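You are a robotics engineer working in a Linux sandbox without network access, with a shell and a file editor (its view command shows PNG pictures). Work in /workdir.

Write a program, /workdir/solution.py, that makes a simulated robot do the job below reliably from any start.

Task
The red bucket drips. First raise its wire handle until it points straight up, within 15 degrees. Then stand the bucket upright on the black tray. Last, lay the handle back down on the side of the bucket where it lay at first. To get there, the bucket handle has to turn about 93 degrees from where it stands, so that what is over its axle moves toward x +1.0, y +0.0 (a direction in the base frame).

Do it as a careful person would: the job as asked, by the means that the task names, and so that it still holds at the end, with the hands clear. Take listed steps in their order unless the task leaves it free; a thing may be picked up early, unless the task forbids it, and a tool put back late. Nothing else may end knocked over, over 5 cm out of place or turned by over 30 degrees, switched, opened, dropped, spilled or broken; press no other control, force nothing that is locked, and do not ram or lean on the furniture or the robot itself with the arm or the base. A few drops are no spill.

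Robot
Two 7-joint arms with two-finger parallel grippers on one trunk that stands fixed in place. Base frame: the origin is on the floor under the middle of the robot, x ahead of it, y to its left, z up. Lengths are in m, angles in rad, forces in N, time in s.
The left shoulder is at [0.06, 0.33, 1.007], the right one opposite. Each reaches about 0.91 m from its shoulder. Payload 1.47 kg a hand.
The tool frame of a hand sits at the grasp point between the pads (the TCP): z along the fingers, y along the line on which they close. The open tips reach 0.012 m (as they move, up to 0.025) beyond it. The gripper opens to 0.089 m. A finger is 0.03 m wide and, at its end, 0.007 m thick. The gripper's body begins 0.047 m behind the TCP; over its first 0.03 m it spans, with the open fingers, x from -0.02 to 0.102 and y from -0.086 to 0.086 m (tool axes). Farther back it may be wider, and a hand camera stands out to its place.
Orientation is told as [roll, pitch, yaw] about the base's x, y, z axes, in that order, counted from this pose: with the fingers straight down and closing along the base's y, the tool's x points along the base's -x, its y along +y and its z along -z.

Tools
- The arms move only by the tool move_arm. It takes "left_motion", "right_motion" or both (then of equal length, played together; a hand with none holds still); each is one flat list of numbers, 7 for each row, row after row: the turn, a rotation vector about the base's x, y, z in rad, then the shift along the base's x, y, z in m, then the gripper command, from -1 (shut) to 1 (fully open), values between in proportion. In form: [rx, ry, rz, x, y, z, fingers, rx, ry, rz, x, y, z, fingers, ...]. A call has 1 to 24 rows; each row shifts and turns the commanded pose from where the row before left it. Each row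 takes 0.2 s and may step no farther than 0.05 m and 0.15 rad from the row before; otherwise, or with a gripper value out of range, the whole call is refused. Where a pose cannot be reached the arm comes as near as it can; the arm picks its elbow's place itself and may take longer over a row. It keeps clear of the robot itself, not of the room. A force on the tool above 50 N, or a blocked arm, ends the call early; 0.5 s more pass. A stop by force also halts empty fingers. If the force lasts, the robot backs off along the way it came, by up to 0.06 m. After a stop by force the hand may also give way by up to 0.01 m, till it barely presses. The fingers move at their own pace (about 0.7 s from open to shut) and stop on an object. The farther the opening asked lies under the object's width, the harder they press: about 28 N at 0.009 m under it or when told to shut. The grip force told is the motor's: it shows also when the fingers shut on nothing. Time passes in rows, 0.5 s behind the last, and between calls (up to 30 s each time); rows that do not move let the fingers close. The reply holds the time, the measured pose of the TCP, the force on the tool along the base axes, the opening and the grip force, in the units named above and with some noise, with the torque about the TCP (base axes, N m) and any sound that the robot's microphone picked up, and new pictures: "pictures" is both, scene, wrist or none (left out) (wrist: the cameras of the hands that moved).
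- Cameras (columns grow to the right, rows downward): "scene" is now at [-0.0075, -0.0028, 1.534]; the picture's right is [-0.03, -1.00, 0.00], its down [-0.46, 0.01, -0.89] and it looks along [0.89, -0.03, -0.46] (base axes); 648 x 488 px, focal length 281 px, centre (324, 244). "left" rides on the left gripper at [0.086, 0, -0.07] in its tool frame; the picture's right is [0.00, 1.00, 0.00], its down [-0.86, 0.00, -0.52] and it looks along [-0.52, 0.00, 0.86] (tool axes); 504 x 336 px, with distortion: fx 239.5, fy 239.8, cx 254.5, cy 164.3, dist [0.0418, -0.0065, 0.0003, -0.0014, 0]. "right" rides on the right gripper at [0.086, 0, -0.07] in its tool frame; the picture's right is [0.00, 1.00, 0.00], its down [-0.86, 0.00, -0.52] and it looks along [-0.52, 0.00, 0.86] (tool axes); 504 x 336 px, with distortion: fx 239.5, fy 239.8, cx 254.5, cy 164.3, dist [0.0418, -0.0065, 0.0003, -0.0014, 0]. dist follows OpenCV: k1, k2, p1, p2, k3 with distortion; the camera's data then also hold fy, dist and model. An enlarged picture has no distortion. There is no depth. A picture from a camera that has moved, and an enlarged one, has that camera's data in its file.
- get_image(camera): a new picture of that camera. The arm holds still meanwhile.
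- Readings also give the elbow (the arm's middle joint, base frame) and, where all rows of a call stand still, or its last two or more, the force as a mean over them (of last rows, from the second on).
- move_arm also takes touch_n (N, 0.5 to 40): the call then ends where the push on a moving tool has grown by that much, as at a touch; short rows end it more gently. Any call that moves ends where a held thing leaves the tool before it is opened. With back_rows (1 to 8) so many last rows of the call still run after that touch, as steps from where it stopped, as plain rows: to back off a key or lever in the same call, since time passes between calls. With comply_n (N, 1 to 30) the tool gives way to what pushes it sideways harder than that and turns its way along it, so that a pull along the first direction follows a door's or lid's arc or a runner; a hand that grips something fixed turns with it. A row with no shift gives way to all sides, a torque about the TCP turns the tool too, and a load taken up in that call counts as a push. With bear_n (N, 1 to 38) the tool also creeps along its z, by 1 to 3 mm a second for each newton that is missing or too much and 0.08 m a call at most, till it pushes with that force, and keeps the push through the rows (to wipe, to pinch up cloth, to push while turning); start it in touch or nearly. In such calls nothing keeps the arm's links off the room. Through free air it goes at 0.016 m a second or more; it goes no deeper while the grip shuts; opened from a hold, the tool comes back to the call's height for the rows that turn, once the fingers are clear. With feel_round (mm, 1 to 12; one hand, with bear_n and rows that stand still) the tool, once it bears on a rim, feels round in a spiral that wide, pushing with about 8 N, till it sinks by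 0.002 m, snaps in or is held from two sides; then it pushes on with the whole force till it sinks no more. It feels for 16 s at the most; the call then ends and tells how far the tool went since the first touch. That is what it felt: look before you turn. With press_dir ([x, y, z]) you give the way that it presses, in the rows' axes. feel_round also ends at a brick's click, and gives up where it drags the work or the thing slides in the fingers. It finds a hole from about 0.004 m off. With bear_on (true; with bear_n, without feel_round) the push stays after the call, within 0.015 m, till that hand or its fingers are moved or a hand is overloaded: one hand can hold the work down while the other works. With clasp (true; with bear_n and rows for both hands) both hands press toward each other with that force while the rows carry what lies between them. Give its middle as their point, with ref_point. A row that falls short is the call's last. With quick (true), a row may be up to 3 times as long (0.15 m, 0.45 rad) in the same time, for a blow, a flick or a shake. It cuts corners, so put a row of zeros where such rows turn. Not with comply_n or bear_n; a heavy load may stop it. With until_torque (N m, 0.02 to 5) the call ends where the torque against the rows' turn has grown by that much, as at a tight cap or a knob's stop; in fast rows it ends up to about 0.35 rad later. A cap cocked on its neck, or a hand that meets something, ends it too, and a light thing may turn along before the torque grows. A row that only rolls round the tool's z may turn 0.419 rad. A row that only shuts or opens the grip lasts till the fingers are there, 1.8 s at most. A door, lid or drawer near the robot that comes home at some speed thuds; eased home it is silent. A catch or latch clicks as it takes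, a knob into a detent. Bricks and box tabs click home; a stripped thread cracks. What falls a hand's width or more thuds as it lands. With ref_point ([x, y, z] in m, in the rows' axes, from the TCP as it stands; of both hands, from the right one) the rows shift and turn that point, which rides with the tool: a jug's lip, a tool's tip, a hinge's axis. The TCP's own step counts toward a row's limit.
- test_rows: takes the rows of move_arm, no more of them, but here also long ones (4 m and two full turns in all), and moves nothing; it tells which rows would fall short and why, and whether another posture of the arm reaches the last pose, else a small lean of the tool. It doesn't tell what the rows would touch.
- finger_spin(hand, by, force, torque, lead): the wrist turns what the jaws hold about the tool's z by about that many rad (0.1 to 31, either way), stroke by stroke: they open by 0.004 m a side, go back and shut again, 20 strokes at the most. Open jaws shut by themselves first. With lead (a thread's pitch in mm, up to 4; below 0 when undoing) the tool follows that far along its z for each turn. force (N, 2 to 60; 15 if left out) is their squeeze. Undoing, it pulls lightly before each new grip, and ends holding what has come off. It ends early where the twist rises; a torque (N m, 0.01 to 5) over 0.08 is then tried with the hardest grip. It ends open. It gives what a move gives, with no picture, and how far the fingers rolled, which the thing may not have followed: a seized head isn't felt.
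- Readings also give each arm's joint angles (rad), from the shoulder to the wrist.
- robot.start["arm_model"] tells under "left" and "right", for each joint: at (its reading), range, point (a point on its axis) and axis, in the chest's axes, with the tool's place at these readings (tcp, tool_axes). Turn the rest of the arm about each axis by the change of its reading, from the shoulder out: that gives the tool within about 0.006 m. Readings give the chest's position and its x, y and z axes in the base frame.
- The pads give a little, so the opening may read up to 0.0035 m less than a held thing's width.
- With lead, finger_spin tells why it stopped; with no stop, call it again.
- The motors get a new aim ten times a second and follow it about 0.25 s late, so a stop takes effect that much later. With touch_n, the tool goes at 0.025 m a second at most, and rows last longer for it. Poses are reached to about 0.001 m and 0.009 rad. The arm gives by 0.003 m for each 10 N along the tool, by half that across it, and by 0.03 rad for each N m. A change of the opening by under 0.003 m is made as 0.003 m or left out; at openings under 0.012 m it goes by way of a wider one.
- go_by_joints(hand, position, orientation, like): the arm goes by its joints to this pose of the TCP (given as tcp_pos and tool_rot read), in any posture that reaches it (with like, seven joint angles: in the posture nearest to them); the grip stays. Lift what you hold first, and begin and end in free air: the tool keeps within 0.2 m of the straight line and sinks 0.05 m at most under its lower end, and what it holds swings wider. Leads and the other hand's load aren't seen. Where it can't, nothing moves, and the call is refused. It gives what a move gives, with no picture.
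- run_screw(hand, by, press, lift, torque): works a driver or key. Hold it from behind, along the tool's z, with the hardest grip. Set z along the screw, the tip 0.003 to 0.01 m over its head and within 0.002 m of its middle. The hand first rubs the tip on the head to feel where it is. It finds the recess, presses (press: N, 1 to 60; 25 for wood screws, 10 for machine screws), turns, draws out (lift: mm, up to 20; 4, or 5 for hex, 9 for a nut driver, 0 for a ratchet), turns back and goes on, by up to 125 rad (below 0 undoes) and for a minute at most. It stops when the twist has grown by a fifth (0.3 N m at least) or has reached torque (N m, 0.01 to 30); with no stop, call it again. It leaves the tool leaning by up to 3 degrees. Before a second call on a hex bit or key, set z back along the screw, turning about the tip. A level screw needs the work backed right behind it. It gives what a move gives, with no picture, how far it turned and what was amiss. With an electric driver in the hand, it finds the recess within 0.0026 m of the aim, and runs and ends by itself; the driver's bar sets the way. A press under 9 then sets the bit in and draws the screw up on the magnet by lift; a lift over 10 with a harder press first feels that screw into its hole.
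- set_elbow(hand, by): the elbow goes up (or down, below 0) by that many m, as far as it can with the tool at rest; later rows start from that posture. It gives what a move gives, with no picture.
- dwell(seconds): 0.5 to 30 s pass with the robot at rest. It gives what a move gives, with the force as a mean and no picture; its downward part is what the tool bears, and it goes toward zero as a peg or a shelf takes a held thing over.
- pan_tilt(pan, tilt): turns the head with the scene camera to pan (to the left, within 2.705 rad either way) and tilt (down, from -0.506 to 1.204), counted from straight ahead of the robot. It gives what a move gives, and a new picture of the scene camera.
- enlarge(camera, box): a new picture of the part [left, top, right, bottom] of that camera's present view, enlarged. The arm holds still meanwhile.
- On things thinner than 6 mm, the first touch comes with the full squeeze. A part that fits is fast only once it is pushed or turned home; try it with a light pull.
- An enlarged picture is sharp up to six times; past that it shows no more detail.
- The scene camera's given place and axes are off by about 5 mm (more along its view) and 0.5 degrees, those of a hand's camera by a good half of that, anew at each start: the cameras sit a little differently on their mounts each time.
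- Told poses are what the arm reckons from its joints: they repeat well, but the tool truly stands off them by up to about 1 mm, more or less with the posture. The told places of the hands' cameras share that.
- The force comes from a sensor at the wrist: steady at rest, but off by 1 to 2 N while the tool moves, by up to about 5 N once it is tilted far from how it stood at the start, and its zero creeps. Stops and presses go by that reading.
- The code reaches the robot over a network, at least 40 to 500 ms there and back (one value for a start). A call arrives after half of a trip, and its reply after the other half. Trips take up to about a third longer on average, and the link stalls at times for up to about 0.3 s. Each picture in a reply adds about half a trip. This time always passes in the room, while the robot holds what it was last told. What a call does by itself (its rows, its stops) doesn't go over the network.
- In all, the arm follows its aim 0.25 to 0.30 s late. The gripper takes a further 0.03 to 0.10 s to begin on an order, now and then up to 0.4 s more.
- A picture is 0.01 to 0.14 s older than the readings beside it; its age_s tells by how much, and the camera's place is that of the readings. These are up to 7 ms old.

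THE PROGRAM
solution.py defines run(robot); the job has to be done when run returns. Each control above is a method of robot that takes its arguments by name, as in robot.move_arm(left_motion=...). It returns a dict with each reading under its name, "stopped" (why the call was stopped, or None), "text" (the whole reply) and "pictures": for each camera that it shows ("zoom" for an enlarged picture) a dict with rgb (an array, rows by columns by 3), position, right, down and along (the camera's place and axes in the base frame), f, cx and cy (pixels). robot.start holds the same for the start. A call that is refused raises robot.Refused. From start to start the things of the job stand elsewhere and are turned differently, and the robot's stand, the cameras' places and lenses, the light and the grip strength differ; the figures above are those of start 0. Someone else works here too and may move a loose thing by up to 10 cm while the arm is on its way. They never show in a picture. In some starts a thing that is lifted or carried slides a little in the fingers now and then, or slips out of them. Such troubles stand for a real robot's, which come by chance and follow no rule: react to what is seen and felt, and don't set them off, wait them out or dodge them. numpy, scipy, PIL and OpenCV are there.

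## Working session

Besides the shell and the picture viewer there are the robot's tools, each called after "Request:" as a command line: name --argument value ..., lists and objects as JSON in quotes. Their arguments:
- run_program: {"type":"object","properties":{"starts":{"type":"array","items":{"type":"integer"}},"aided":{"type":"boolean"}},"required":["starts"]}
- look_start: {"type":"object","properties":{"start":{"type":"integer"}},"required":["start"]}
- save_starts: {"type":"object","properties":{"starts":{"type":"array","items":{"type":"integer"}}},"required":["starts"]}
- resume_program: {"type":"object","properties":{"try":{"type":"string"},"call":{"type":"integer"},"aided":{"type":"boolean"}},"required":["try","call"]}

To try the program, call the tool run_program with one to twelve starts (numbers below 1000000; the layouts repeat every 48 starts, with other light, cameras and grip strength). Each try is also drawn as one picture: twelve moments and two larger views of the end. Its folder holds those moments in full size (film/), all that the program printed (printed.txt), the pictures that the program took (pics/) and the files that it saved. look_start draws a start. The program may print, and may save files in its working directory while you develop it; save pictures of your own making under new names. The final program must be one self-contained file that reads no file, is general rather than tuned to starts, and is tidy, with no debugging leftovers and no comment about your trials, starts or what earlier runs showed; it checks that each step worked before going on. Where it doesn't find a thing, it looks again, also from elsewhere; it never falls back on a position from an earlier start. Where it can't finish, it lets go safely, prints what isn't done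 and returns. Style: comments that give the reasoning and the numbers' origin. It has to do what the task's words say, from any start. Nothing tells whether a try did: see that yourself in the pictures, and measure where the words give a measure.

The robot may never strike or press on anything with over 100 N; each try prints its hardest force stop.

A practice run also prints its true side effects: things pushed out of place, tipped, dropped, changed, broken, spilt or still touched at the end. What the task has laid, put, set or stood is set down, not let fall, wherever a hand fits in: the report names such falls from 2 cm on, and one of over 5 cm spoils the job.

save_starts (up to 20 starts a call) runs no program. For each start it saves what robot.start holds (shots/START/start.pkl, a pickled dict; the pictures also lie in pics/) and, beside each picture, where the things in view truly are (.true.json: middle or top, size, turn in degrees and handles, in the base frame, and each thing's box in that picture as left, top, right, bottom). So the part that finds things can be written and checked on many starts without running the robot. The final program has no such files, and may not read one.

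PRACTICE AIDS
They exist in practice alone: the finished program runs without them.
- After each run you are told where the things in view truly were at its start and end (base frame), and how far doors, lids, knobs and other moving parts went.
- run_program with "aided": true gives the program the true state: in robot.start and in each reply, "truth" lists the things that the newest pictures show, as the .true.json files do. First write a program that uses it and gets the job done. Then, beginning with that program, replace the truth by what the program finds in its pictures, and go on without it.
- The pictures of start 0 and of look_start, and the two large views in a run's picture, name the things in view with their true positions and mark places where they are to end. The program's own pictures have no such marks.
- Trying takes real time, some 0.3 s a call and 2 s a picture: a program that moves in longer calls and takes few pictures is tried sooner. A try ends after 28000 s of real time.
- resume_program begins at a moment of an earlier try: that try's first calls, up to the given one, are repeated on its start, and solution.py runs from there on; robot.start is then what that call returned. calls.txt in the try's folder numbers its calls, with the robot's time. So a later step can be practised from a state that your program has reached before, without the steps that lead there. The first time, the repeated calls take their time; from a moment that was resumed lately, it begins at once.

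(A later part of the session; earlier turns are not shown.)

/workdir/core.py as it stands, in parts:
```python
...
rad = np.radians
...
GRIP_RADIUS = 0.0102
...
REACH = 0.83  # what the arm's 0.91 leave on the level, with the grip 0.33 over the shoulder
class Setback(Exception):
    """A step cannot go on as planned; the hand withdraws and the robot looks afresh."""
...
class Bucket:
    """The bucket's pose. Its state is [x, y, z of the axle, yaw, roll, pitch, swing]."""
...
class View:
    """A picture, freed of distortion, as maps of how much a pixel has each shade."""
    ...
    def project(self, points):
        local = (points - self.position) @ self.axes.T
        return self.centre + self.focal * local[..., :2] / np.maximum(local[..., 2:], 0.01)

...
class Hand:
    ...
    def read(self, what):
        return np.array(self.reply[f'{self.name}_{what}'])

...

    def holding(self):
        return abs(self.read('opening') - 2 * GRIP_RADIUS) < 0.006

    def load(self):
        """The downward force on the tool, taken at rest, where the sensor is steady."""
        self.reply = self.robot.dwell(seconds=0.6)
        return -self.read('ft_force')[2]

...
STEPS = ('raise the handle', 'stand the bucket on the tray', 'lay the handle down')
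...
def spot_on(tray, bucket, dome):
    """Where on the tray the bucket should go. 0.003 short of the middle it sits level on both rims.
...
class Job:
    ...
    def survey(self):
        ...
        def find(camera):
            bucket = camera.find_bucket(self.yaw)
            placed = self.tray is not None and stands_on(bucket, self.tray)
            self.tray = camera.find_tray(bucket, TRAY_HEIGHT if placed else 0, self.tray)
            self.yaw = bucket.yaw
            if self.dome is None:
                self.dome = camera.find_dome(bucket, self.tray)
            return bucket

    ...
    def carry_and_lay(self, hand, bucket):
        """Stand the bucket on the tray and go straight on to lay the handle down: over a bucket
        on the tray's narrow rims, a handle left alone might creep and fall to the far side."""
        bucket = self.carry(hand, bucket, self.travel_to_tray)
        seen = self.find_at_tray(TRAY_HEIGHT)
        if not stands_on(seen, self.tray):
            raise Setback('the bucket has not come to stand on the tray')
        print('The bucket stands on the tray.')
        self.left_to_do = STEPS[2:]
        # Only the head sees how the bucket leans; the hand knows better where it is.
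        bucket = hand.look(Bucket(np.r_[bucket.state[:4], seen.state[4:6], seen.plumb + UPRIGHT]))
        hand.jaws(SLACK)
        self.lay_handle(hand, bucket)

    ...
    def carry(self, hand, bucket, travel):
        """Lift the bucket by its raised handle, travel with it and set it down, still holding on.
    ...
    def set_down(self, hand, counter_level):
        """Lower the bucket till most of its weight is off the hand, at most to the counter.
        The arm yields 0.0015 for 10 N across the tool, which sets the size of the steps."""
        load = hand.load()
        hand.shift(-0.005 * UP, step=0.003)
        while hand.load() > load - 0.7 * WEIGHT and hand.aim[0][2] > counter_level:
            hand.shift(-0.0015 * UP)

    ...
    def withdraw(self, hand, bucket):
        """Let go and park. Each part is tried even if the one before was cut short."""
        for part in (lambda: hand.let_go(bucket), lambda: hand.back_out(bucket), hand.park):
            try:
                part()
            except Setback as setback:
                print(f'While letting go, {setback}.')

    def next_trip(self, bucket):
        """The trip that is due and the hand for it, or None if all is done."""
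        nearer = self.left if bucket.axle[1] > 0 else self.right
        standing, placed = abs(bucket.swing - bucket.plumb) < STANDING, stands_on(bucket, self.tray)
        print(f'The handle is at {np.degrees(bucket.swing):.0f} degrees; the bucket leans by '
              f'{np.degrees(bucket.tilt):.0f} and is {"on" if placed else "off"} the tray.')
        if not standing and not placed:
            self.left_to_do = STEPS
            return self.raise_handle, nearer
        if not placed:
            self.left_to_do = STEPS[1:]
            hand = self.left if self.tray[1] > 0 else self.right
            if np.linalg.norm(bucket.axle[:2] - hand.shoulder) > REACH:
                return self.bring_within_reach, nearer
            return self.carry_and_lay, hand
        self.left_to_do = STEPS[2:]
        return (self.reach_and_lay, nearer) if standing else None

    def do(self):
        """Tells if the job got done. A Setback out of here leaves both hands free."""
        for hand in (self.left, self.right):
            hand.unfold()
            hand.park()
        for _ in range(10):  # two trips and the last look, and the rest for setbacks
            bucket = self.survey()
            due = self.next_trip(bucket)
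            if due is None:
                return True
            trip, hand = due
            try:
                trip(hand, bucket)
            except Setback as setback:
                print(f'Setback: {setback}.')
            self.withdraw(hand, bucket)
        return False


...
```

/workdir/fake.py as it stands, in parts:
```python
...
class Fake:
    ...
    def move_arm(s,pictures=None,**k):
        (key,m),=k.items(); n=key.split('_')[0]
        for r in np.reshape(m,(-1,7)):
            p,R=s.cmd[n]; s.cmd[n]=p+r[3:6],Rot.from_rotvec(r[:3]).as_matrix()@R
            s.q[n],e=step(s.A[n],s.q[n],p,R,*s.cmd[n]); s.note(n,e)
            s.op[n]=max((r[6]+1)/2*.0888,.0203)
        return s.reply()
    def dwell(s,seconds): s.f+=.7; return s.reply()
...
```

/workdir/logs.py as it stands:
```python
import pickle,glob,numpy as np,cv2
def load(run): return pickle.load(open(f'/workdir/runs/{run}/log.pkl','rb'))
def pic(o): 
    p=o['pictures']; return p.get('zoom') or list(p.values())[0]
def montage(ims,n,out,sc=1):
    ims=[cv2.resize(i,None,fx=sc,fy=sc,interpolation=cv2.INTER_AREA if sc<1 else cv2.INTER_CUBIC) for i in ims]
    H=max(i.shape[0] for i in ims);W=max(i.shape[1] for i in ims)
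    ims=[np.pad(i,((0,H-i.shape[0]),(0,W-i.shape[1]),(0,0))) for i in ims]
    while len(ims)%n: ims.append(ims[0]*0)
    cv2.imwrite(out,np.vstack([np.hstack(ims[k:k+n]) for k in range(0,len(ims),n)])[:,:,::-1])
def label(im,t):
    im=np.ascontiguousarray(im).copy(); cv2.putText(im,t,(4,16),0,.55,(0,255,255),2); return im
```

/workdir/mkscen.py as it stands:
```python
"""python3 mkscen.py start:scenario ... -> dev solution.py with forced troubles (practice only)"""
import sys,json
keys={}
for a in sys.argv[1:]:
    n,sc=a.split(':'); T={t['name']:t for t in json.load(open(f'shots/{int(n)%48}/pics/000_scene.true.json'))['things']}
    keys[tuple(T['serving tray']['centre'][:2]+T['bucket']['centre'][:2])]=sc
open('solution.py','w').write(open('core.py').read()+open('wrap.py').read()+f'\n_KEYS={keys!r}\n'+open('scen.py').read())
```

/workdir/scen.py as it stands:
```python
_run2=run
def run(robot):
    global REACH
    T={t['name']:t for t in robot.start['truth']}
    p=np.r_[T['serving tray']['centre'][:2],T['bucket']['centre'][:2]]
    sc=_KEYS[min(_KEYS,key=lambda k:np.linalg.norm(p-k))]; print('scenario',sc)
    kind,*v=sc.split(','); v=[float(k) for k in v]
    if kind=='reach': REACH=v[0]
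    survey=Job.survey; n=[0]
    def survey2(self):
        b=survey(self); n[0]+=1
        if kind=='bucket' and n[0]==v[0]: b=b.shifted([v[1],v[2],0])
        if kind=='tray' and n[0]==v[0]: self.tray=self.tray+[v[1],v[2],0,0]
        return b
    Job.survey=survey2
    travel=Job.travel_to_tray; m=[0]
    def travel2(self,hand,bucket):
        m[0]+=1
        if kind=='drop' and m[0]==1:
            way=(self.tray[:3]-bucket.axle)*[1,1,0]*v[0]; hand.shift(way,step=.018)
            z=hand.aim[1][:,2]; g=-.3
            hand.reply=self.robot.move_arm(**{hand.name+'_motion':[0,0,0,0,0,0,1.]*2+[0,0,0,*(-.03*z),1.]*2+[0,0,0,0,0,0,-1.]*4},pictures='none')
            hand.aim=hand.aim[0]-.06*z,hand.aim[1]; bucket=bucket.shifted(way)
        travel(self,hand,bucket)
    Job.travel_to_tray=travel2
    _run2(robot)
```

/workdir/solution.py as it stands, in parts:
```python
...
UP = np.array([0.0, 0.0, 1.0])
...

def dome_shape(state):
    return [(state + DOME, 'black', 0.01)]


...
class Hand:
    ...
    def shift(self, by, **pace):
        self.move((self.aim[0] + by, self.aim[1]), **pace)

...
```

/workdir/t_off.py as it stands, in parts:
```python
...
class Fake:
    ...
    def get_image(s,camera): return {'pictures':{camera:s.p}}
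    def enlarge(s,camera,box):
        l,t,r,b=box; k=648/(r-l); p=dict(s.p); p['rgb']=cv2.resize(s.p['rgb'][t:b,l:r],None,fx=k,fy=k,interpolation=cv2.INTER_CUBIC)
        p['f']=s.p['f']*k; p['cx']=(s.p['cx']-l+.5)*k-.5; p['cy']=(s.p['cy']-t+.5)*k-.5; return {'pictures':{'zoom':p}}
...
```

```bash
cd /workdir && python3 - <<'E'
from logs import *
L=load('026_start2032')
for k in range(84,92):
    o=L[k][2]; print(k,L[k][0],o['time_s'],o['left_opening'],o['left_gripper_force'],o['left_ft_force'],o['left_ft_torque'],o['stopped'],[ (kk,o[kk]) for kk in o if 'sound' in kk])
print(L[89][2]['text']); print(L[90][2]['text'])
E
cat core.py > solution.py; cat >> solution.py <<'E'

def run(robot):
    import pickle
    out=[]
    def snap(tag):
        h=robot.get_image(camera='left')
        v=robot.get_image(camera='scene')['pictures']['scene']
        r=robot.dwell(seconds=.5); p=np.array(r['left_tcp_pos']); px=View(v).project(np.array([.6,.26,1.2]))
        z=robot.enlarge(camera='scene',box=[int(px[0]-120),int(px[1]-80),int(px[0]+120),int(px[1]+100)])['pictures']['zoom']['rgb']
        t={k['name']:k for k in h.get('truth',[])}
        print(tag,r['time_s'],p.round(4),np.round(r['left_ft_force'],1),r['left_opening'],[(t[k].get('centre'),t[k].get('pivot'),t[k].get('tilt'),t[k].get('yaw'),t[k].get('now')) for k in('bucket','bucket handle') if k in t])
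        out.append((z,h['pictures']['left']['rgb']))
    snap('0')
    for k in range(3):
        r=robot.move_arm(left_motion=[0,0,0,0,0,-.0015,-1],pictures='none'); print(r['left_opening'],r['stopped']); snap(str(k+1))
    pickle.dump(out,open('snaps.pkl','wb'))
E
```

```text
84 dwell 135.7 0.0204 27.0 [-0.5, -0.9, -5.5] [-0.07, -0.11, 0.16] None []
85 move_arm 136.7 0.0204 27.3 [-0.7, -0.6, -5.7] [-0.07, -0.13, 0.13] None []
86 dwell 138.1 0.0204 27.5 [-0.6, -0.7, -5.6] [-0.07, -0.12, 0.14] None []
87 move_arm 139.2 0.0204 27.1 [-0.5, -0.9, -5.8] [-0.07, -0.14, 0.17] None []
88 dwell 140.6 0.0204 27.1 [-0.5, -1.0, -5.8] [-0.08, -0.15, 0.17] None []
89 move_arm 141.6 0.0144 23.3 [-0.3, -1.0, -5.4] [-0.06, -0.15, 0.16] None []
90 move_arm 143.3 0.0888 0.0 [-0.5, -0.8, -1.4] [-0.06, -0.15, 0.14] None []
91 move_arm 144.8 0.0888 0.0 [-0.3, -0.7, -1.6] [-0.07, -0.17, 0.11] None []
time_s: 141.6
left_tcp_pos: [0.597, 0.2596, 1.3509]
left_tool_rot: [-1.663, -0.024, 1.278]
left_ft_force: [-0.3, -1.0, -5.4]
left_ft_torque: [-0.06, -0.15, 0.16]
left_opening: 0.0144
left_gripper_force: 23.3
left_joint angles: [-1.218, 1.503, 2.314, 2.114, -2.222, 0.869, -0.714]
left_elbow: [0.1958, 0.589, 1.0622]
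right_tcp_pos: [0.3888, -0.4197, 1.3795]
right_tool_rot: [1.567, -0.005, -1.135]
right_ft_force: [-0.3, -0.7, 0.6]
right_ft_torque: [-0.07, 0.09, 0.11]
right_opening: 0.0888
right_gripper_force: 0.1
right_joint angles: [-1.466, 1.855, 2.887, 2.264, -1.417, 1.255, -1.234]
right_elbow: [0.1041, -0.622, 0.9731]
left joints allow a turn about the tool's z of: [4.189, -4.363]
chest position: [0.0002, -0.0002, 1.007]
chest axes: [[1.0, 0.0, -0.0001], [0.0, 1.0, 0.0], [0.0001, 0.0, 1.0]]
head pan, tilt: [0.051, 0.548]
time_s: 143.3
left_tcp_pos: [0.5973, 0.2594, 1.351]
left_tool_rot: [-1.653, -0.026, 1.276]
left_ft_force: [-0.5, -0.8, -1.4]
left_mean force: [-0.39, -0.91, -2.08]
left_ft_torque: [-0.06, -0.15, 0.14]
left_opening: 0.0888
left_gripper_force: 0.0
left_joint angles: [-1.22, 1.496, 2.316, 2.108, -2.204, 0.873, -0.721]
left_elbow: [0.1959, 0.589, 1.065]
right_tcp_pos: [0.3886, -0.4197, 1.3796]
right_tool_rot: [1.567, -0.005, -1.135]
right_ft_force: [-0.2, -0.6, 0.6]
right_mean force: [-0.26, -0.64, 0.67]
right_ft_torque: [-0.07, 0.08, 0.1]
right_opening: 0.0888
right_gripper_force: 0.1
right_joint angles: [-1.466, 1.855, 2.887, 2.264, -1.417, 1.255, -1.234]
right_elbow: [0.1041, -0.622, 0.9731]
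left joints allow a turn about the tool's z of: [4.189, -4.363]
chest position: [0.0001, -0.0002, 1.007]
chest axes: [[1.0, 0.0, 0.0], [0.0, 1.0, 0.0], [0.0, 0.0, 1.0]]
head pan, tilt: [0.051, 0.548]
```

Request:
resume_program --try "026_start2032" --call 88 --aided true

```text
start 2032: the program ran to its end; ended at 155 s after 19 calls; force stops 0; side effects: mop bucket/bail is still touched; picture: runs/027_start2032/film.png
truly, at the start (base frame, m): bucket handle middle [0.497, -0.1, 1.186], turned to 93.0 degrees (shut 93.0, open -93.0); bucket middle [0.63, -0.1, 1.08], turned -90.0 degrees; serving tray middle [0.607, 0.26, 0.955], turned 78.0 degrees; bicycle tea towel middle [0.644, -0.44, 0.961], its own corners [[0.487, -0.262, 0.869], [0.487, -0.619, 0.867], [0.853, -0.615, 0.977], [0.855, -0.259, 0.977]], 85% lying open; butter dish middle [0.675, -0.415, 0.989], turned -65.0 degrees
truly, at the end (base frame, m): bucket handle middle [0.569, 0.262, 1.336], turned to 7.9 degrees (shut 93.0, open -93.0); bucket middle [0.572, 0.265, 1.091], turned -92.0 degrees; serving tray middle [0.607, 0.26, 0.955], turned 78.0 degrees; counter bin lid middle [0.807, 0.345, 1.238], turned to -0.0 degrees (shut 0.0, open 80.0); fourth wall cupboard door middle [0.725, 0.345, 1.592], turned to 0.0 degrees (shut 0.0, open 100.0); counter bin middle [0.86, 0.345, 1.117], turned -90.0 degrees; fifth wall cupboard door middle [0.725, -0.029, 1.591], turned to 0.0 degrees (shut 0.0, open 100.0); tea box middle [0.855, 0.195, 1.002], turned -90.0 degrees; juice powder box middle [0.855, 0.122, 1.009], turned -90.0 degrees
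truly, parts that move: bucket handle turns from 93 (shut) to -93 (open) degrees: 93 at the start, 1.2 to 93 on the way, 7.9 at the end; fourth wall cupboard door turns from 0 (shut) to 100 (open) degrees: 0 at the start, 0 to 0 on the way, 0 at the end; counter bin lid turns from 0 (shut) to 80 (open) degrees: -0 at the start, -0 to -0 on the way, -0 at the end; fifth wall cupboard door turns from 0 (shut) to 100 (open) degrees: 0 at the start, 0 to 0 on the way, 0 at the end; right counter drawer slides from 0 (shut) to 328 (open) mm: 0 at the start, 0 to 0 on the way, 0 at the end; salt box lid turns from 0 (shut) to 85 (open) degrees: -0 at the start, -0 to -0 on the way, -0 at the end
0 142.7 [0.5977 0.2599 1.3524] [-0.6 -0.8 -5.8] 0.0204 [([0.607, 0.26, 1.096], None, 0, -90.0, None), ([0.603, 0.261, 1.342], [0.607, 0.26, 1.209], None, None, 1.8)]
0.0136 None
1 146.6 [0.5971 0.2599 1.3505] [-0.2 -0.9 -5.4] 0.0132 [([0.57, 0.265, 1.091], None, 4, -92.0, None), ([0.569, 0.262, 1.336], [0.577, 0.263, 1.203], None, None, 6.8)]
0.0128 None
2 150.2 [0.5971 0.2596 1.3497] [-0.3 -1.5 -0.9] 0.0128 [([0.572, 0.265, 1.091], None, 4, -92.0, None), ([0.569, 0.262, 1.336], [0.579, 0.263, 1.203], None, None, 7.9)]
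0.0128 None
3 154.0 [0.5968 0.2596 1.3496] [-0.3 -1.4  1.2] 0.0128 [([0.572, 0.265, 1.091], None, 4, -92.0, None), ([0.569, 0.262, 1.336], [0.579, 0.263, 1.203], None, None, 7.9)]
```

```bash
cd /workdir && python3 - <<'E'
import pickle
from logs import *
s=pickle.load(open('runs/027_start2032/snaps.pkl','rb'))[:2]
ims=[cv2.resize(z,(504,378)) for z,h in s]+[h for z,h in s]
montage(ims,2,'v/slid.png')
E
```

```text
(no output)
```

View /workdir/v/slid.png

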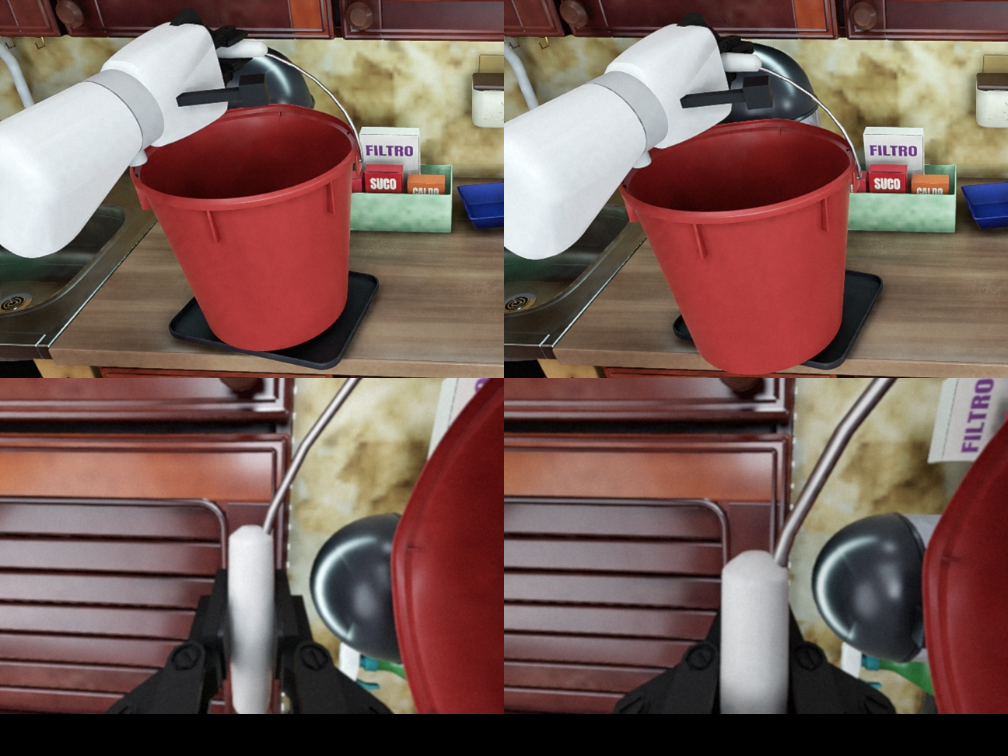

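```bash
cd /workdir && python3 - <<'E'
s=open('core.py').read()
def rep(a,b):
    global s
    assert s.count(a)==1,a
    s=s.replace(a,b)
rep("""    def holding(self):
        return abs(self.read('opening') - 2 * GRIP_RADIUS) < 0.006
""","""    def holding(self):
        \"\"\"If the shut fingers have the grip, be it behind the pads, where they shut 0.007 farther.\"\"\"
        return -0.01 < self.read('opening') - 2 * GRIP_RADIUS < 0.006

    def on_pads(self):
        return abs(self.read('opening') - 2 * GRIP_RADIUS) < 0.004  # the pads give by up to 0.0035
""")
rep("""        bucket = self.carry(hand, bucket, self.travel_to_tray)
""","""        bucket = self.carry(hand, bucket, self.travel_to_tray)
        if not hand.on_pads():
            raise Setback('the grip has slid behind the pads')
""")
old=s[s.index("        if not standing and not placed:\n"):s.index("    def do(self):")]
rep(old,"""        if not standing:
            self.left_to_do = () if placed else STEPS
            return None if placed else (self.raise_handle, nearer)
        self.left_to_do = STEPS[2:] if placed else STEPS[1:]
        # A bucket that a slip has left well off its spot is placed anew while the handle is up.
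        if placed and np.linalg.norm((spot_on(self.tray, bucket, self.dome) - bucket.foot)[:2]) < 0.025:
            return self.reach_and_lay, nearer
        hand = self.left if self.tray[1] > 0 else self.right
        if np.linalg.norm(bucket.axle[:2] - hand.shoulder) > REACH:
            return self.bring_within_reach, nearer
        return self.carry_and_lay, hand

""")
open('core.py','w').write(s)
E
awk 'length>120' core.py; python3 fake.py | grep -c "\['" ; python3 mkscen.py 2032:drop,0.7 2026:drop,0.9 2033:drop,0.7
```

```text
0
```

Request:
run_program --starts '[2032,2026,2033]' --aided true

```text
start 2032: the program ran to its end; ended at 169 s after 113 calls; force stops 0; side effects: none; picture: runs/028_start2032/film.png
truly, at the start (base frame, m): bucket handle middle [0.497, -0.1, 1.186], turned to 93.0 degrees (shut 93.0, open -93.0); bucket middle [0.63, -0.1, 1.08], turned -90.0 degrees; serving tray middle [0.607, 0.26, 0.955], turned 78.0 degrees; bicycle tea towel middle [0.644, -0.44, 0.961], its own corners [[0.487, -0.262, 0.869], [0.487, -0.619, 0.867], [0.853, -0.615, 0.977], [0.855, -0.259, 0.977]], 85% lying open; butter dish middle [0.675, -0.415, 0.989], turned -65.0 degrees
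truly, at the end (base frame, m): bucket handle middle [0.474, 0.261, 1.2], turned to 93.0 degrees (shut 93.0, open -93.0); bucket middle [0.607, 0.261, 1.094], turned -90.0 degrees; serving tray middle [0.607, 0.26, 0.955], turned 78.0 degrees; fourth wall cupboard door middle [0.725, 0.345, 1.592], turned to 0.0 degrees (shut 0.0, open 100.0); counter bin lid middle [0.807, 0.345, 1.238], turned to -0.0 degrees (shut 0.0, open 80.0)
truly, parts that move: bucket handle turns from 93 (shut) to -93 (open) degrees: 93 at the start, 1.1 to 93 on the way, 93 at the end; fourth wall cupboard door turns from 0 (shut) to 100 (open) degrees: 0 at the start, 0 to 0 on the way, 0 at the end; counter bin lid turns from 0 (shut) to 80 (open) degrees: -0 at the start, -0 to -0 on the way, -0 at the end; fifth wall cupboard door turns from 0 (shut) to 100 (open) degrees: 0 at the start, 0 to 0 on the way, 0 at the end; igniter button slides from 0 (shut) to 4 (open) mm: -0 at the start, -0 to -0 on the way, -0 at the end; right counter drawer slides from 0 (shut) to 328 (open) mm: 0 at the start, 0 to 0 on the way, 0 at the end; salt box lid turns from 0 (shut) to 85 (open) degrees: -0 at the start, -0 to -0 on the way, -0 at the end; left counter drawer slides from 0 (shut) to 328 (open) mm: 0 at the start, 0 to 0 on the way, 0 at the end
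scenario drop,0.7
The handle is at 93 degrees; the bucket leans by 0 and is off the tray.
The handle is at 1 degrees; the bucket leans by 1 and is off the tray.
Setback: the grip is not in the shut left hand.
The handle is at -2 degrees; the bucket leans by 0 and is off the tray.
The bucket stands on the tray.
The handle is at 93 degrees; the bucket leans by 0 and is on the tray.
Done.

start 2026: the program ran to its end; ended at 191 s after 117 calls; force stops 0; side effects: none; picture: runs/028_start2026/film.png
truly, at the start (base frame, m): bucket handle middle [0.397, -0.15, 1.186], turned to 93.0 degrees (shut 93.0, open -93.0); bucket middle [0.53, -0.15, 1.08], turned -90.0 degrees; serving tray middle [0.522, 0.161, 0.955], turned 83.0 degrees; igniter button middle [0.395, -0.312, 0.887], slid to -0.0 (shut 0.0, open 0.004); butter dish middle [0.575, -0.465, 0.989], turned -65.0 degrees; bicycle tea towel middle [0.544, -0.49, 0.961], its own corners [[0.387, -0.312, 0.869], [0.387, -0.669, 0.867], [0.753, -0.665, 0.977], [0.755, -0.309, 0.977]], 85% lying open; counter bin lid middle [0.707, 0.295, 1.238], turned to -0.0 degrees (shut 0.0, open 80.0); flowered tea towel loop middle [0.401, 0.52, 0.868], turned -90.0 degrees; cooker lid middle [0.625, -0.496, 0.974], turned to -0.0 degrees (shut 0.0, open 91.0)
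truly, at the end (base frame, m): bucket handle middle [0.385, 0.157, 1.2], turned to 93.0 degrees (shut 93.0, open -93.0); bucket middle [0.518, 0.157, 1.094], turned -90.0 degrees; serving tray middle [0.522, 0.161, 0.955], turned 83.0 degrees; fourth wall cupboard door middle [0.625, 0.295, 1.592], turned to 0.0 degrees (shut 0.0, open 100.0); counter bin lid middle [0.707, 0.295, 1.238], turned to -0.0 degrees (shut 0.0, open 80.0); third wall cupboard door middle [0.626, 0.684, 1.591], turned to 0.0 degrees (shut 0.0, open 100.0); butter dish middle [0.575, -0.465, 0.989], turned -65.0 degrees
truly, parts that move: bucket handle turns from 93 (shut) to -93 (open) degrees: 93 at the start, 1.1 to 93 on the way, 93 at the end; igniter button slides from 0 (shut) to 4 (open) mm: -0 at the start, -0 to -0 on the way, -0 at the end; counter bin lid turns from 0 (shut) to 80 (open) degrees: -0 at the start, -0 to -0 on the way, -0 at the end; cooker lid turns from 0 (shut) to 91 (open) degrees: -0 at the start, -0 to -0 on the way, -0 at the end; fourth wall cupboard door turns from 0 (shut) to 100 (open) degrees: 0 at the start, 0 to 0 on the way, 0 at the end; third wall cupboard door turns from 0 (shut) to 100 (open) degrees: 0 at the start, 0 to 0 on the way, 0 at the end; fifth wall cupboard door turns from 0 (shut) to 100 (open) degrees: 0 at the start, 0 to 0 on the way, 0 at the end; right counter drawer slides from 0 (shut) to 328 (open) mm: 0 at the start, 0 to 0 on the way, 0 at the end
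scenario drop,0.9
The handle is at 93 degrees; the bucket leans by 1 and is off the tray.
The handle is at 2 degrees; the bucket leans by 1 and is off the tray.
Setback: the grip is not in the shut left hand.
The handle is at -0 degrees; the bucket leans by 1 and is on the tray.
The bucket stands on the tray.
The handle is at 93 degrees; the bucket leans by 1 and is on the tray.
Done.

start 2033: the program ran to its end; ended at 152 s after 113 calls; force stops 0; side effects: none; picture: runs/028_start2033/film.png
truly, at the start (base frame, m): bucket handle middle [0.496, -0.118, 1.186], turned to 93.0 degrees (shut 93.0, open -93.0); bucket middle [0.626, -0.089, 1.08], turned -77.0 degrees; serving tray middle [0.59, 0.322, 0.955], turned -88.0 degrees; igniter button middle [0.495, -0.312, 0.887], slid to -0.0 (shut 0.0, open 0.004); flowered tea towel loop middle [0.501, 0.52, 0.868], turned -90.0 degrees; bicycle tea towel middle [0.644, -0.49, 0.961], its own corners [[0.487, -0.312, 0.869], [0.487, -0.669, 0.867], [0.853, -0.665, 0.977], [0.855, -0.309, 0.977]], 85% lying open; butter dish middle [0.675, -0.465, 0.989], turned -65.0 degrees
truly, at the end (base frame, m): bucket handle middle [0.461, 0.291, 1.2], turned to 93.0 degrees (shut 93.0, open -93.0); bucket middle [0.591, 0.32, 1.094], turned -78.0 degrees; serving tray middle [0.59, 0.322, 0.955], turned -88.0 degrees; fourth wall cupboard door middle [0.725, 0.295, 1.592], turned to 0.0 degrees (shut 0.0, open 100.0)
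truly, parts that move: bucket handle turns from 93 (shut) to -93 (open) degrees: 93 at the start, -0.8 to 93 on the way, 93 at the end; igniter button slides from 0 (shut) to 4 (open) mm: -0 at the start, -0 to -0 on the way, -0 at the end; fourth wall cupboard door turns from 0 (shut) to 100 (open) degrees: 0 at the start, 0 to 0 on the way, 0 at the end; fifth wall cupboard door turns from 0 (shut) to 100 (open) degrees: 0 at the start, 0 to 0 on the way, 0 at the end; right counter drawer slides from 0 (shut) to 328 (open) mm: 0 at the start, 0 to 0 on the way, 0 at the end; salt box lid turns from 0 (shut) to 85 (open) degrees: -0 at the start, -0 to -0 on the way, -0 at the end; counter bin lid turns from 0 (shut) to 80 (open) degrees: -0 at the start, -0 to -0 on the way, -0 at the end; spray bottle trigger turns from 0 (shut) to 20 (open) degrees: -0 at the start, -0 to -0 on the way, -0 at the end
scenario drop,0.7
The handle is at 93 degrees; the bucket leans by 0 and is off the tray.
The handle is at 2 degrees; the bucket leans by 0 and is off the tray.
Setback: the grip is not in the shut left hand.
The handle is at -2 degrees; the bucket leans by 1 and is off the tray.
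The bucket stands on the tray.
The handle is at 93 degrees; the bucket leans by 1 and is on the tray.
Done.
```

```bash
cd /workdir && python3 - <<'E'
from logs import *
import core
L=load('026_start2032')
off={n:core.mount_error(L[0][2]['pictures'][n]).tolist() for n in('left','right')}
print(off,[ (k,L[k][0]) for k in range(76,80)])
open('solution.py','w').write(open('core.py').read()+open('wrap.py').read()+f'''
_OFF={off!r}
mount_error=lambda p:np.array(p)
Hand.unfold=lambda s:None
def _run(robot):
    robot.start=dict(robot.start,pictures=_OFF)
    job=Job(robot); hand=job.left; hand.opening=0
    job.tray=np.array([0.6157,0.2669,0.9465,rad(-11.9)])
    bucket=Bucket([.607,.26,1.22,0,0,0,0])
    try:
        job.set_down(hand,1.3384); print('opening',hand.read('opening'),'on pads',hand.on_pads())
    except Setback as s: print('Setback',s)
    job.withdraw(hand,bucket)
    print(job.do())
''')
E
```

```text
{'left': [0.0014339809336757425, -8.084284570499185e-05, 0.0025897576737476976], 'right': [-0.001115984913734356, 0.0025982726221924347, 0.002498433664675432]} [(76, 'enlarge'), (77, 'move_arm'), (78, 'dwell'), (79, 'move_arm')]
```

Request:
resume_program --try "026_start2032" --call 77 --aided true

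```text
start 2032: the program ran to its end; ended at 128 s after 1 calls; force stops 0; side effects: mop bucket/bail is still touched; picture: runs/029_start2032/film.png
truly, at the start (base frame, m): bucket handle middle [0.497, -0.1, 1.186], turned to 93.0 degrees (shut 93.0, open -93.0); bucket middle [0.63, -0.1, 1.08], turned -90.0 degrees; serving tray middle [0.607, 0.26, 0.955], turned 78.0 degrees; bicycle tea towel middle [0.644, -0.44, 0.961], its own corners [[0.487, -0.262, 0.869], [0.487, -0.619, 0.867], [0.853, -0.615, 0.977], [0.855, -0.259, 0.977]], 85% lying open; butter dish middle [0.675, -0.415, 0.989], turned -65.0 degrees
truly, at the end (base frame, m): bucket handle middle [0.603, 0.261, 1.352], turned to 1.8 degrees (shut 93.0, open -93.0); bucket middle [0.606, 0.26, 1.107], turned -90.0 degrees; serving tray middle [0.607, 0.26, 0.955], turned 78.0 degrees; counter bin lid middle [0.807, 0.345, 1.238], turned to -0.0 degrees (shut 0.0, open 80.0); fourth wall cupboard door middle [0.725, 0.345, 1.592], turned to 0.0 degrees (shut 0.0, open 100.0); fifth wall cupboard door middle [0.725, -0.029, 1.591], turned to 0.0 degrees (shut 0.0, open 100.0); counter bin middle [0.86, 0.345, 1.117], turned -90.0 degrees; tea box middle [0.855, 0.195, 1.002], turned -90.0 degrees
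truly, parts that move: bucket handle turns from 93 (shut) to -93 (open) degrees: 93 at the start, 1.2 to 93 on the way, 1.8 at the end; fourth wall cupboard door turns from 0 (shut) to 100 (open) degrees: 0 at the start, 0 to 0 on the way, 0 at the end; counter bin lid turns from 0 (shut) to 80 (open) degrees: -0 at the start, -0 to -0 on the way, -0 at the end; fifth wall cupboard door turns from 0 (shut) to 100 (open) degrees: 0 at the start, 0 to 0 on the way, 0 at the end; right counter drawer slides from 0 (shut) to 328 (open) mm: 0 at the start, 0 to 0 on the way, 0 at the end; salt box lid turns from 0 (shut) to 85 (open) degrees: -0 at the start, -0 to -0 on the way, -0 at the end
Traceback (most recent call last):
  File "solution.py", line 843, in run
    try: _run(_Proxy(robot))
         ~~~~^^^^^^^^^^^^^^^
  File "solution.py", line 857, in _run
    job.set_down(hand,1.3384); print('opening',hand.read('opening'),'on pads',hand.on_pads())
    ~~~~~~~~~~~~^^^^^^^^^^^^^
  File "solution.py", line 721, in set_down
    load = hand.load()
  File "solution.py", line 445, in load
    self.reply = self.robot.dwell(seconds=0.6)
                 ~~~~~~~~~~~~~~~~^^^^^^^^^^^^^
  File "solution.py", line 828, in call
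    o=f(**k); s._note(name,o); return o
              ~~~~~~~^^^^^^^^
  File "solution.py", line 821, in _note
    n=s._hand
      ^^^^^^^
  File "solution.py", line 824, in __getattr__
    f=getattr(s._r,name)
AttributeError: _hand
```

```bash
cd /workdir && echo "_Proxy._hand='left'" >> solution.py
```

```text
(no output)
```

Request:
resume_program --try "026_start2032" --call 77 --aided true

```text
start 2032: the program ran to its end; ended at 241 s after 92 calls; force stops 0; side effects: none; picture: runs/030_start2032/film.png
truly, at the start (base frame, m): bucket handle middle [0.497, -0.1, 1.186], turned to 93.0 degrees (shut 93.0, open -93.0); bucket middle [0.63, -0.1, 1.08], turned -90.0 degrees; serving tray middle [0.607, 0.26, 0.955], turned 78.0 degrees; bicycle tea towel middle [0.644, -0.44, 0.961], its own corners [[0.487, -0.262, 0.869], [0.487, -0.619, 0.867], [0.853, -0.615, 0.977], [0.855, -0.259, 0.977]], 85% lying open; butter dish middle [0.675, -0.415, 0.989], turned -65.0 degrees
truly, at the end (base frame, m): bucket handle middle [0.454, 0.239, 1.203], turned to 93.0 degrees (shut 93.0, open -93.0); bucket middle [0.581, 0.239, 1.09], turned -91.0 degrees; serving tray middle [0.607, 0.261, 0.955], turned 78.0 degrees; fourth wall cupboard door middle [0.725, 0.345, 1.592], turned to 0.0 degrees (shut 0.0, open 100.0); counter bin lid middle [0.807, 0.345, 1.238], turned to -0.0 degrees (shut 0.0, open 80.0)
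truly, parts that move: bucket handle turns from 93 (shut) to -93 (open) degrees: 93 at the start, 1.2 to 93 on the way, 93 at the end; counter bin lid turns from 0 (shut) to 80 (open) degrees: -0 at the start, -0 to -0 on the way, -0 at the end; fourth wall cupboard door turns from 0 (shut) to 100 (open) degrees: 0 at the start, 0 to 0 on the way, 0 at the end; fifth wall cupboard door turns from 0 (shut) to 100 (open) degrees: 0 at the start, 0 to 0 on the way, 0 at the end
opening 0.0204 on pads True
The handle is at 0 degrees; the bucket leans by 0 and is on the tray.
The bucket stands on the tray.
The handle is at 93 degrees; the bucket leans by 3 and is on the tray.
True
```

```bash
cd /workdir && grep -h dome runs/030_start2032/trace.txt runs/026_start2032/trace.txt runs/028_start2032/trace.txt | cut -c1-200; grep -E 'find_tray|look' runs/030_start2032/trace.txt | cut -c1-260
python3 - <<'E'
import re
s=open('solution.py').read()
l=[l for l in open('runs/026_start2032/trace.txt') if 'dome_shape' in l][-1]
d=[float(k)/1000 for k in re.findall(r'-?\d+\.?\d*',l.split('dome_shape [')[1].split(']')[0])]
s=s.replace("        job.set_down(hand,1.3384); print(",f"        job.dome=np.array({d}); l0=hand.load()\n        while hand.load()>l0-3 and hand.aim[0][2]>1.34: hand.shift(-.0015*UP)\n        print(")
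open('solution.py','w').write(s)
E
```

```text
   fit#30 survey/find_dome dome_shape [ 796.9  359.4 1175.6] m [0.54]
   fit#15 survey/find_dome dome_shape [ 862.1  352.  1179.8] m [0.89]
   fit#15 survey/find_dome dome_shape [ 860.7  351.5 1180.6] m [0.88]
   fit#28 survey/find_tray tray_shape [616.2 267.2 945.8 -11.9] m [1.0]
   fit#32 carry_and_lay/carry/look bucket_shape [ 603.3  259.  1207.5   -2.     0.2   -0.     0.9] m [0.99, 0.78, 0.0] err [-2.7  0.   0.5 -2.   0.2 -0.  -0.6] griperr [-1.2 -0.3  0.5] true swing 1.5 foot [0.8 1.2] tilt 0
   fit#36 carry_and_lay/carry/look bucket_shape [ 604.6  261.2 1219.8   -1.1    0.2   -0.     0.4] m [0.96, 0.9, 0.0] err [-0.4  0.2  0.8 -1.1  0.2 -0.  -0.8] griperr [ 1.5 -0.4  0.8] true swing 1.2 foot [ 2.2 -0.6] tilt 0
   fit#42 carry_and_lay/carry/travel_to_tray/find_at_tray/find_tray tray_shape [616.7 267.3 945.6 -11.9] m [0.98]
   fit#48 carry_and_lay/carry/travel_to_tray/find_at_tray/find_tray tray_shape [615.7 266.9 946.7 -11.8] m [1.0]
   fit#71 carry_and_lay/find_at_tray/find_tray tray_shape [620.  268.7 941.4 -12. ] m [0.92]
   fit#72 carry_and_lay/look bucket_shape [ 580.2  240.2 1205.5   -1.4    0.3    1.3    0.9] m [0.86, 0.9, 0.0] err [-3.8  0.2  1.5 -0.4  0.3 -1.2 -3.2] griperr [ 1.3 -0.7  1.5] true swing 4.1 foot [28.8 27.6] tilt 2
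   fit#76 carry_and_lay/lay_handle/look bucket_shape [ 578.2  240.1 1201.4   -0.1    1.2    1.2    0.7] m [0.97, 0.81, 0.0] err [-9.8  3.1 -1.6  0.9  0.2 -2.4 -6.8] griperr [ 1.4  2.3 -1.3] true swing 7.5 foot [29.3 26.3] tilt 3
   fit#79 carry_and_lay/lay_handle/look bucket_shape [ 587.1  239.8 1198.5   -0.4    1.2    1.6   66.4] m [0.95, 0.79, 0.56] err [ 0.1  2.8 -4.5  0.6  0.2 -1.4 -3.4] griperr [2.2 0.9 0.2] true swing 69.8 foot [28.2 26.1] tilt 3
   fit#92 survey/find_tray tray_shape [619.8 268.8 941.4 -11.9] m [0.92]
```

Request:
resume_program --try "026_start2032" --call 89 --aided true

```text
start 2032: the program ran to its end; ended at 195 s after 38 calls; force stops 0; side effects: none; picture: runs/031_start2032/film.png
truly, at the start (base frame, m): bucket handle middle [0.497, -0.1, 1.186], turned to 93.0 degrees (shut 93.0, open -93.0); bucket middle [0.63, -0.1, 1.08], turned -90.0 degrees; serving tray middle [0.607, 0.26, 0.955], turned 78.0 degrees; bicycle tea towel middle [0.644, -0.44, 0.961], its own corners [[0.487, -0.262, 0.869], [0.487, -0.619, 0.867], [0.853, -0.615, 0.977], [0.855, -0.259, 0.977]], 85% lying open; butter dish middle [0.675, -0.415, 0.989], turned -65.0 degrees
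truly, at the end (base frame, m): bucket handle middle [0.472, 0.26, 1.2], turned to 93.0 degrees (shut 93.0, open -93.0); bucket middle [0.605, 0.259, 1.094], turned -90.0 degrees; serving tray middle [0.607, 0.26, 0.955], turned 78.0 degrees; fourth wall cupboard door middle [0.725, 0.345, 1.592], turned to 0.0 degrees (shut 0.0, open 100.0); counter bin lid middle [0.807, 0.345, 1.238], turned to -0.0 degrees (shut 0.0, open 80.0)
truly, parts that move: bucket handle turns from 93 (shut) to -93 (open) degrees: 93 at the start, 1.5 to 93 on the way, 93 at the end; counter bin lid turns from 0 (shut) to 80 (open) degrees: -0 at the start, -0 to -0 on the way, -0 at the end; fourth wall cupboard door turns from 0 (shut) to 100 (open) degrees: 0 at the start, 0 to 0 on the way, 0 at the end; fifth wall cupboard door turns from 0 (shut) to 100 (open) degrees: 0 at the start, 0 to 0 on the way, 0 at the end; left counter drawer slides from 0 (shut) to 328 (open) mm: 0 at the start, 0 to 0 on the way, 0 at the end
opening 0.0204 on pads True
The handle is at 0 degrees; the bucket leans by 0 and is on the tray.
The handle is at 93 degrees; the bucket leans by 0 and is on the tray.
True
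```

```bash
cd /workdir && python3 - <<'E'
s=open('core.py').read()
a="            if self.dome is None:\n"
assert s.count(a)==1
s=s.replace(a,"            if self.dome is None and not placed:  # on the tray, the bucket hides the bin\n")
open('core.py','w').write(s)
s=open('scen.py').read()
s=s.replace("    _run2(robot)","""    if kind=='deep':
        at,look,carry=Hand.at,Hand.look,Job.carry; st={'n':0,'on':False}
        def carry2(self,hand,bucket,travel):
            st['n']+=1; st['on']=st['n']==1
            try: return carry(self,hand,bucket,travel)
            finally: st['on']=False
        Job.carry=carry2
        Hand.at=lambda s,b,p,ahead,*a,**k: at(s,b,p,v[0] if st['on'] and ahead==.005 else ahead,*a,**k)
        Hand.look=lambda s,e: e if st['on'] and s.opening==0 else look(s,e)
    _run2(robot)""")
open('scen.py','w').write(s)
E
python3 mkscen.py 2032:deep,-0.027 2026:deep,-0.027 2034:deep,-0.012
```

```text
(no output)
```

Request:
run_program --starts '[2032,2026,2034]' --aided true

```text
start 2032: the program ran to its end; ended at 169 s after 115 calls; force stops 0; side effects: none; picture: runs/032_start2032/film.png
truly, at the start (base frame, m): bucket handle middle [0.497, -0.1, 1.186], turned to 93.0 degrees (shut 93.0, open -93.0); bucket middle [0.63, -0.1, 1.08], turned -90.0 degrees; serving tray middle [0.607, 0.26, 0.955], turned 78.0 degrees; bicycle tea towel middle [0.644, -0.44, 0.961], its own corners [[0.487, -0.262, 0.869], [0.487, -0.619, 0.867], [0.853, -0.615, 0.977], [0.855, -0.259, 0.977]], 85% lying open; butter dish middle [0.675, -0.415, 0.989], turned -65.0 degrees
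truly, at the end (base frame, m): bucket handle middle [0.481, 0.292, 1.2], turned to 93.0 degrees (shut 93.0, open -93.0); bucket middle [0.608, 0.256, 1.094], turned -106.0 degrees; serving tray middle [0.607, 0.26, 0.955], turned 78.0 degrees; fourth wall cupboard door middle [0.725, 0.345, 1.592], turned to 0.0 degrees (shut 0.0, open 100.0); counter bin lid middle [0.807, 0.345, 1.238], turned to -0.0 degrees (shut 0.0, open 80.0)
truly, parts that move: bucket handle turns from 93 (shut) to -93 (open) degrees: 93 at the start, -0.4 to 93 on the way, 93 at the end; fourth wall cupboard door turns from 0 (shut) to 100 (open) degrees: 0 at the start, 0 to 0 on the way, 0 at the end; counter bin lid turns from 0 (shut) to 80 (open) degrees: -0 at the start, -0 to -0 on the way, -0 at the end; fifth wall cupboard door turns from 0 (shut) to 100 (open) degrees: 0 at the start, 0 to 0 on the way, 0 at the end; igniter button slides from 0 (shut) to 4 (open) mm: -0 at the start, -0 to -0 on the way, -0 at the end; right counter drawer slides from 0 (shut) to 328 (open) mm: 0 at the start, 0 to 0 on the way, 0 at the end; salt box lid turns from 0 (shut) to 85 (open) degrees: -0 at the start, -0 to -0 on the way, -0 at the end; left counter drawer slides from 0 (shut) to 328 (open) mm: 0 at the start, 0 to 0 on the way, 0 at the end
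scenario deep,-0.027
The handle is at 93 degrees; the bucket leans by 0 and is off the tray.
The handle is at 1 degrees; the bucket leans by 0 and is off the tray.
Setback: the grip has slid behind the pads.
The handle is at -3 degrees; the bucket leans by 0 and is on the tray.
Setback: the bucket or its handle is not where it should be.
The handle is at 0 degrees; the bucket leans by 1 and is on the tray.
The handle is at 93 degrees; the bucket leans by 1 and is on the tray.
Done.

start 2026: the program ran to its end; ended at 150 s after 90 calls; force stops 0; side effects: none; picture: runs/032_start2026/film.png
truly, at the start (base frame, m): bucket handle middle [0.397, -0.15, 1.186], turned to 93.0 degrees (shut 93.0, open -93.0); bucket middle [0.53, -0.15, 1.08], turned -90.0 degrees; serving tray middle [0.522, 0.161, 0.955], turned 83.0 degrees; igniter button middle [0.395, -0.312, 0.887], slid to -0.0 (shut 0.0, open 0.004); butter dish middle [0.575, -0.465, 0.989], turned -65.0 degrees; bicycle tea towel middle [0.544, -0.49, 0.961], its own corners [[0.387, -0.312, 0.869], [0.387, -0.669, 0.867], [0.753, -0.665, 0.977], [0.755, -0.309, 0.977]], 85% lying open; counter bin lid middle [0.707, 0.295, 1.238], turned to -0.0 degrees (shut 0.0, open 80.0); flowered tea towel loop middle [0.401, 0.52, 0.868], turned -90.0 degrees; cooker lid middle [0.625, -0.496, 0.974], turned to -0.0 degrees (shut 0.0, open 91.0)
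truly, at the end (base frame, m): bucket handle middle [0.388, 0.167, 1.2], turned to 93.0 degrees (shut 93.0, open -93.0); bucket middle [0.52, 0.152, 1.094], turned -97.0 degrees; serving tray middle [0.522, 0.161, 0.955], turned 83.0 degrees; fourth wall cupboard door middle [0.625, 0.295, 1.592], turned to 0.0 degrees (shut 0.0, open 100.0); counter bin lid middle [0.707, 0.295, 1.238], turned to -0.0 degrees (shut 0.0, open 80.0); third wall cupboard door middle [0.626, 0.684, 1.591], turned to 0.0 degrees (shut 0.0, open 100.0); butter dish middle [0.575, -0.465, 0.989], turned -65.0 degrees
truly, parts that move: bucket handle turns from 93 (shut) to -93 (open) degrees: 93 at the start, 0.2 to 93 on the way, 93 at the end; igniter button slides from 0 (shut) to 4 (open) mm: -0 at the start, -0 to -0 on the way, -0 at the end; counter bin lid turns from 0 (shut) to 80 (open) degrees: -0 at the start, -0 to -0 on the way, -0 at the end; cooker lid turns from 0 (shut) to 91 (open) degrees: -0 at the start, -0 to -0 on the way, -0 at the end; fourth wall cupboard door turns from 0 (shut) to 100 (open) degrees: 0 at the start, 0 to 0 on the way, 0 at the end; third wall cupboard door turns from 0 (shut) to 100 (open) degrees: 0 at the start, 0 to 0 on the way, 0 at the end; fifth wall cupboard door turns from 0 (shut) to 100 (open) degrees: 0 at the start, 0 to 0 on the way, 0 at the end; right counter drawer slides from 0 (shut) to 328 (open) mm: 0 at the start, 0 to 0 on the way, 0 at the end
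scenario deep,-0.027
The handle is at 93 degrees; the bucket leans by 1 and is off the tray.
The handle is at 2 degrees; the bucket leans by 1 and is off the tray.
The bucket stands on the tray.
The handle is at 93 degrees; the bucket leans by 1 and is on the tray.
Done.

start 2034: the program ran to its end; ended at 142 s after 93 calls; force stops 0; side effects: none; picture: runs/032_start2034/film.png
truly, at the start (base frame, m): bucket handle middle [0.497, -0.15, 1.186], turned to 93.0 degrees (shut 93.0, open -93.0); bucket middle [0.63, -0.15, 1.08], turned -90.0 degrees; serving tray middle [0.603, 0.214, 0.955], turned -83.0 degrees; igniter button middle [0.495, -0.312, 0.887], slid to -0.0 (shut 0.0, open 0.004); flowered tea towel loop middle [0.501, 0.52, 0.868], turned -90.0 degrees; bicycle tea towel middle [0.644, -0.49, 0.961], its own corners [[0.487, -0.312, 0.869], [0.487, -0.669, 0.867], [0.853, -0.665, 0.977], [0.855, -0.309, 0.977]], 85% lying open; butter dish middle [0.675, -0.465, 0.989], turned -65.0 degrees
truly, at the end (base frame, m): bucket handle middle [0.468, 0.217, 1.2], turned to 93.0 degrees (shut 93.0, open -93.0); bucket middle [0.601, 0.217, 1.094], turned -90.0 degrees; serving tray middle [0.603, 0.214, 0.955], turned -83.0 degrees; fourth wall cupboard door middle [0.725, 0.295, 1.592], turned to 0.0 degrees (shut 0.0, open 100.0)
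truly, parts that move: bucket handle turns from 93 (shut) to -93 (open) degrees: 93 at the start, 0.4 to 93 on the way, 93 at the end; igniter button slides from 0 (shut) to 4 (open) mm: -0 at the start, -0 to -0 on the way, -0 at the end; fourth wall cupboard door turns from 0 (shut) to 100 (open) degrees: 0 at the start, 0 to 0 on the way, 0 at the end; fifth wall cupboard door turns from 0 (shut) to 100 (open) degrees: 0 at the start, 0 to 0 on the way, 0 at the end; right counter drawer slides from 0 (shut) to 328 (open) mm: 0 at the start, 0 to 0 on the way, 0 at the end; salt box lid turns from 0 (shut) to 85 (open) degrees: -0 at the start, -0 to -0 on the way, -0 at the end; counter bin lid turns from 0 (shut) to 80 (open) degrees: -0 at the start, -0 to -0 on the way, -0 at the end; left counter drawer slides from 0 (shut) to 328 (open) mm: 0 at the start, 0 to 0 on the way, 0 at the end
scenario deep,-0.012
The handle is at 93 degrees; the bucket leans by 1 and is off the tray.
The handle is at 2 degrees; the bucket leans by 1 and is off the tray.
The bucket stands on the tray.
The handle is at 93 degrees; the bucket leans by 1 and is on the tray.
Done.
```

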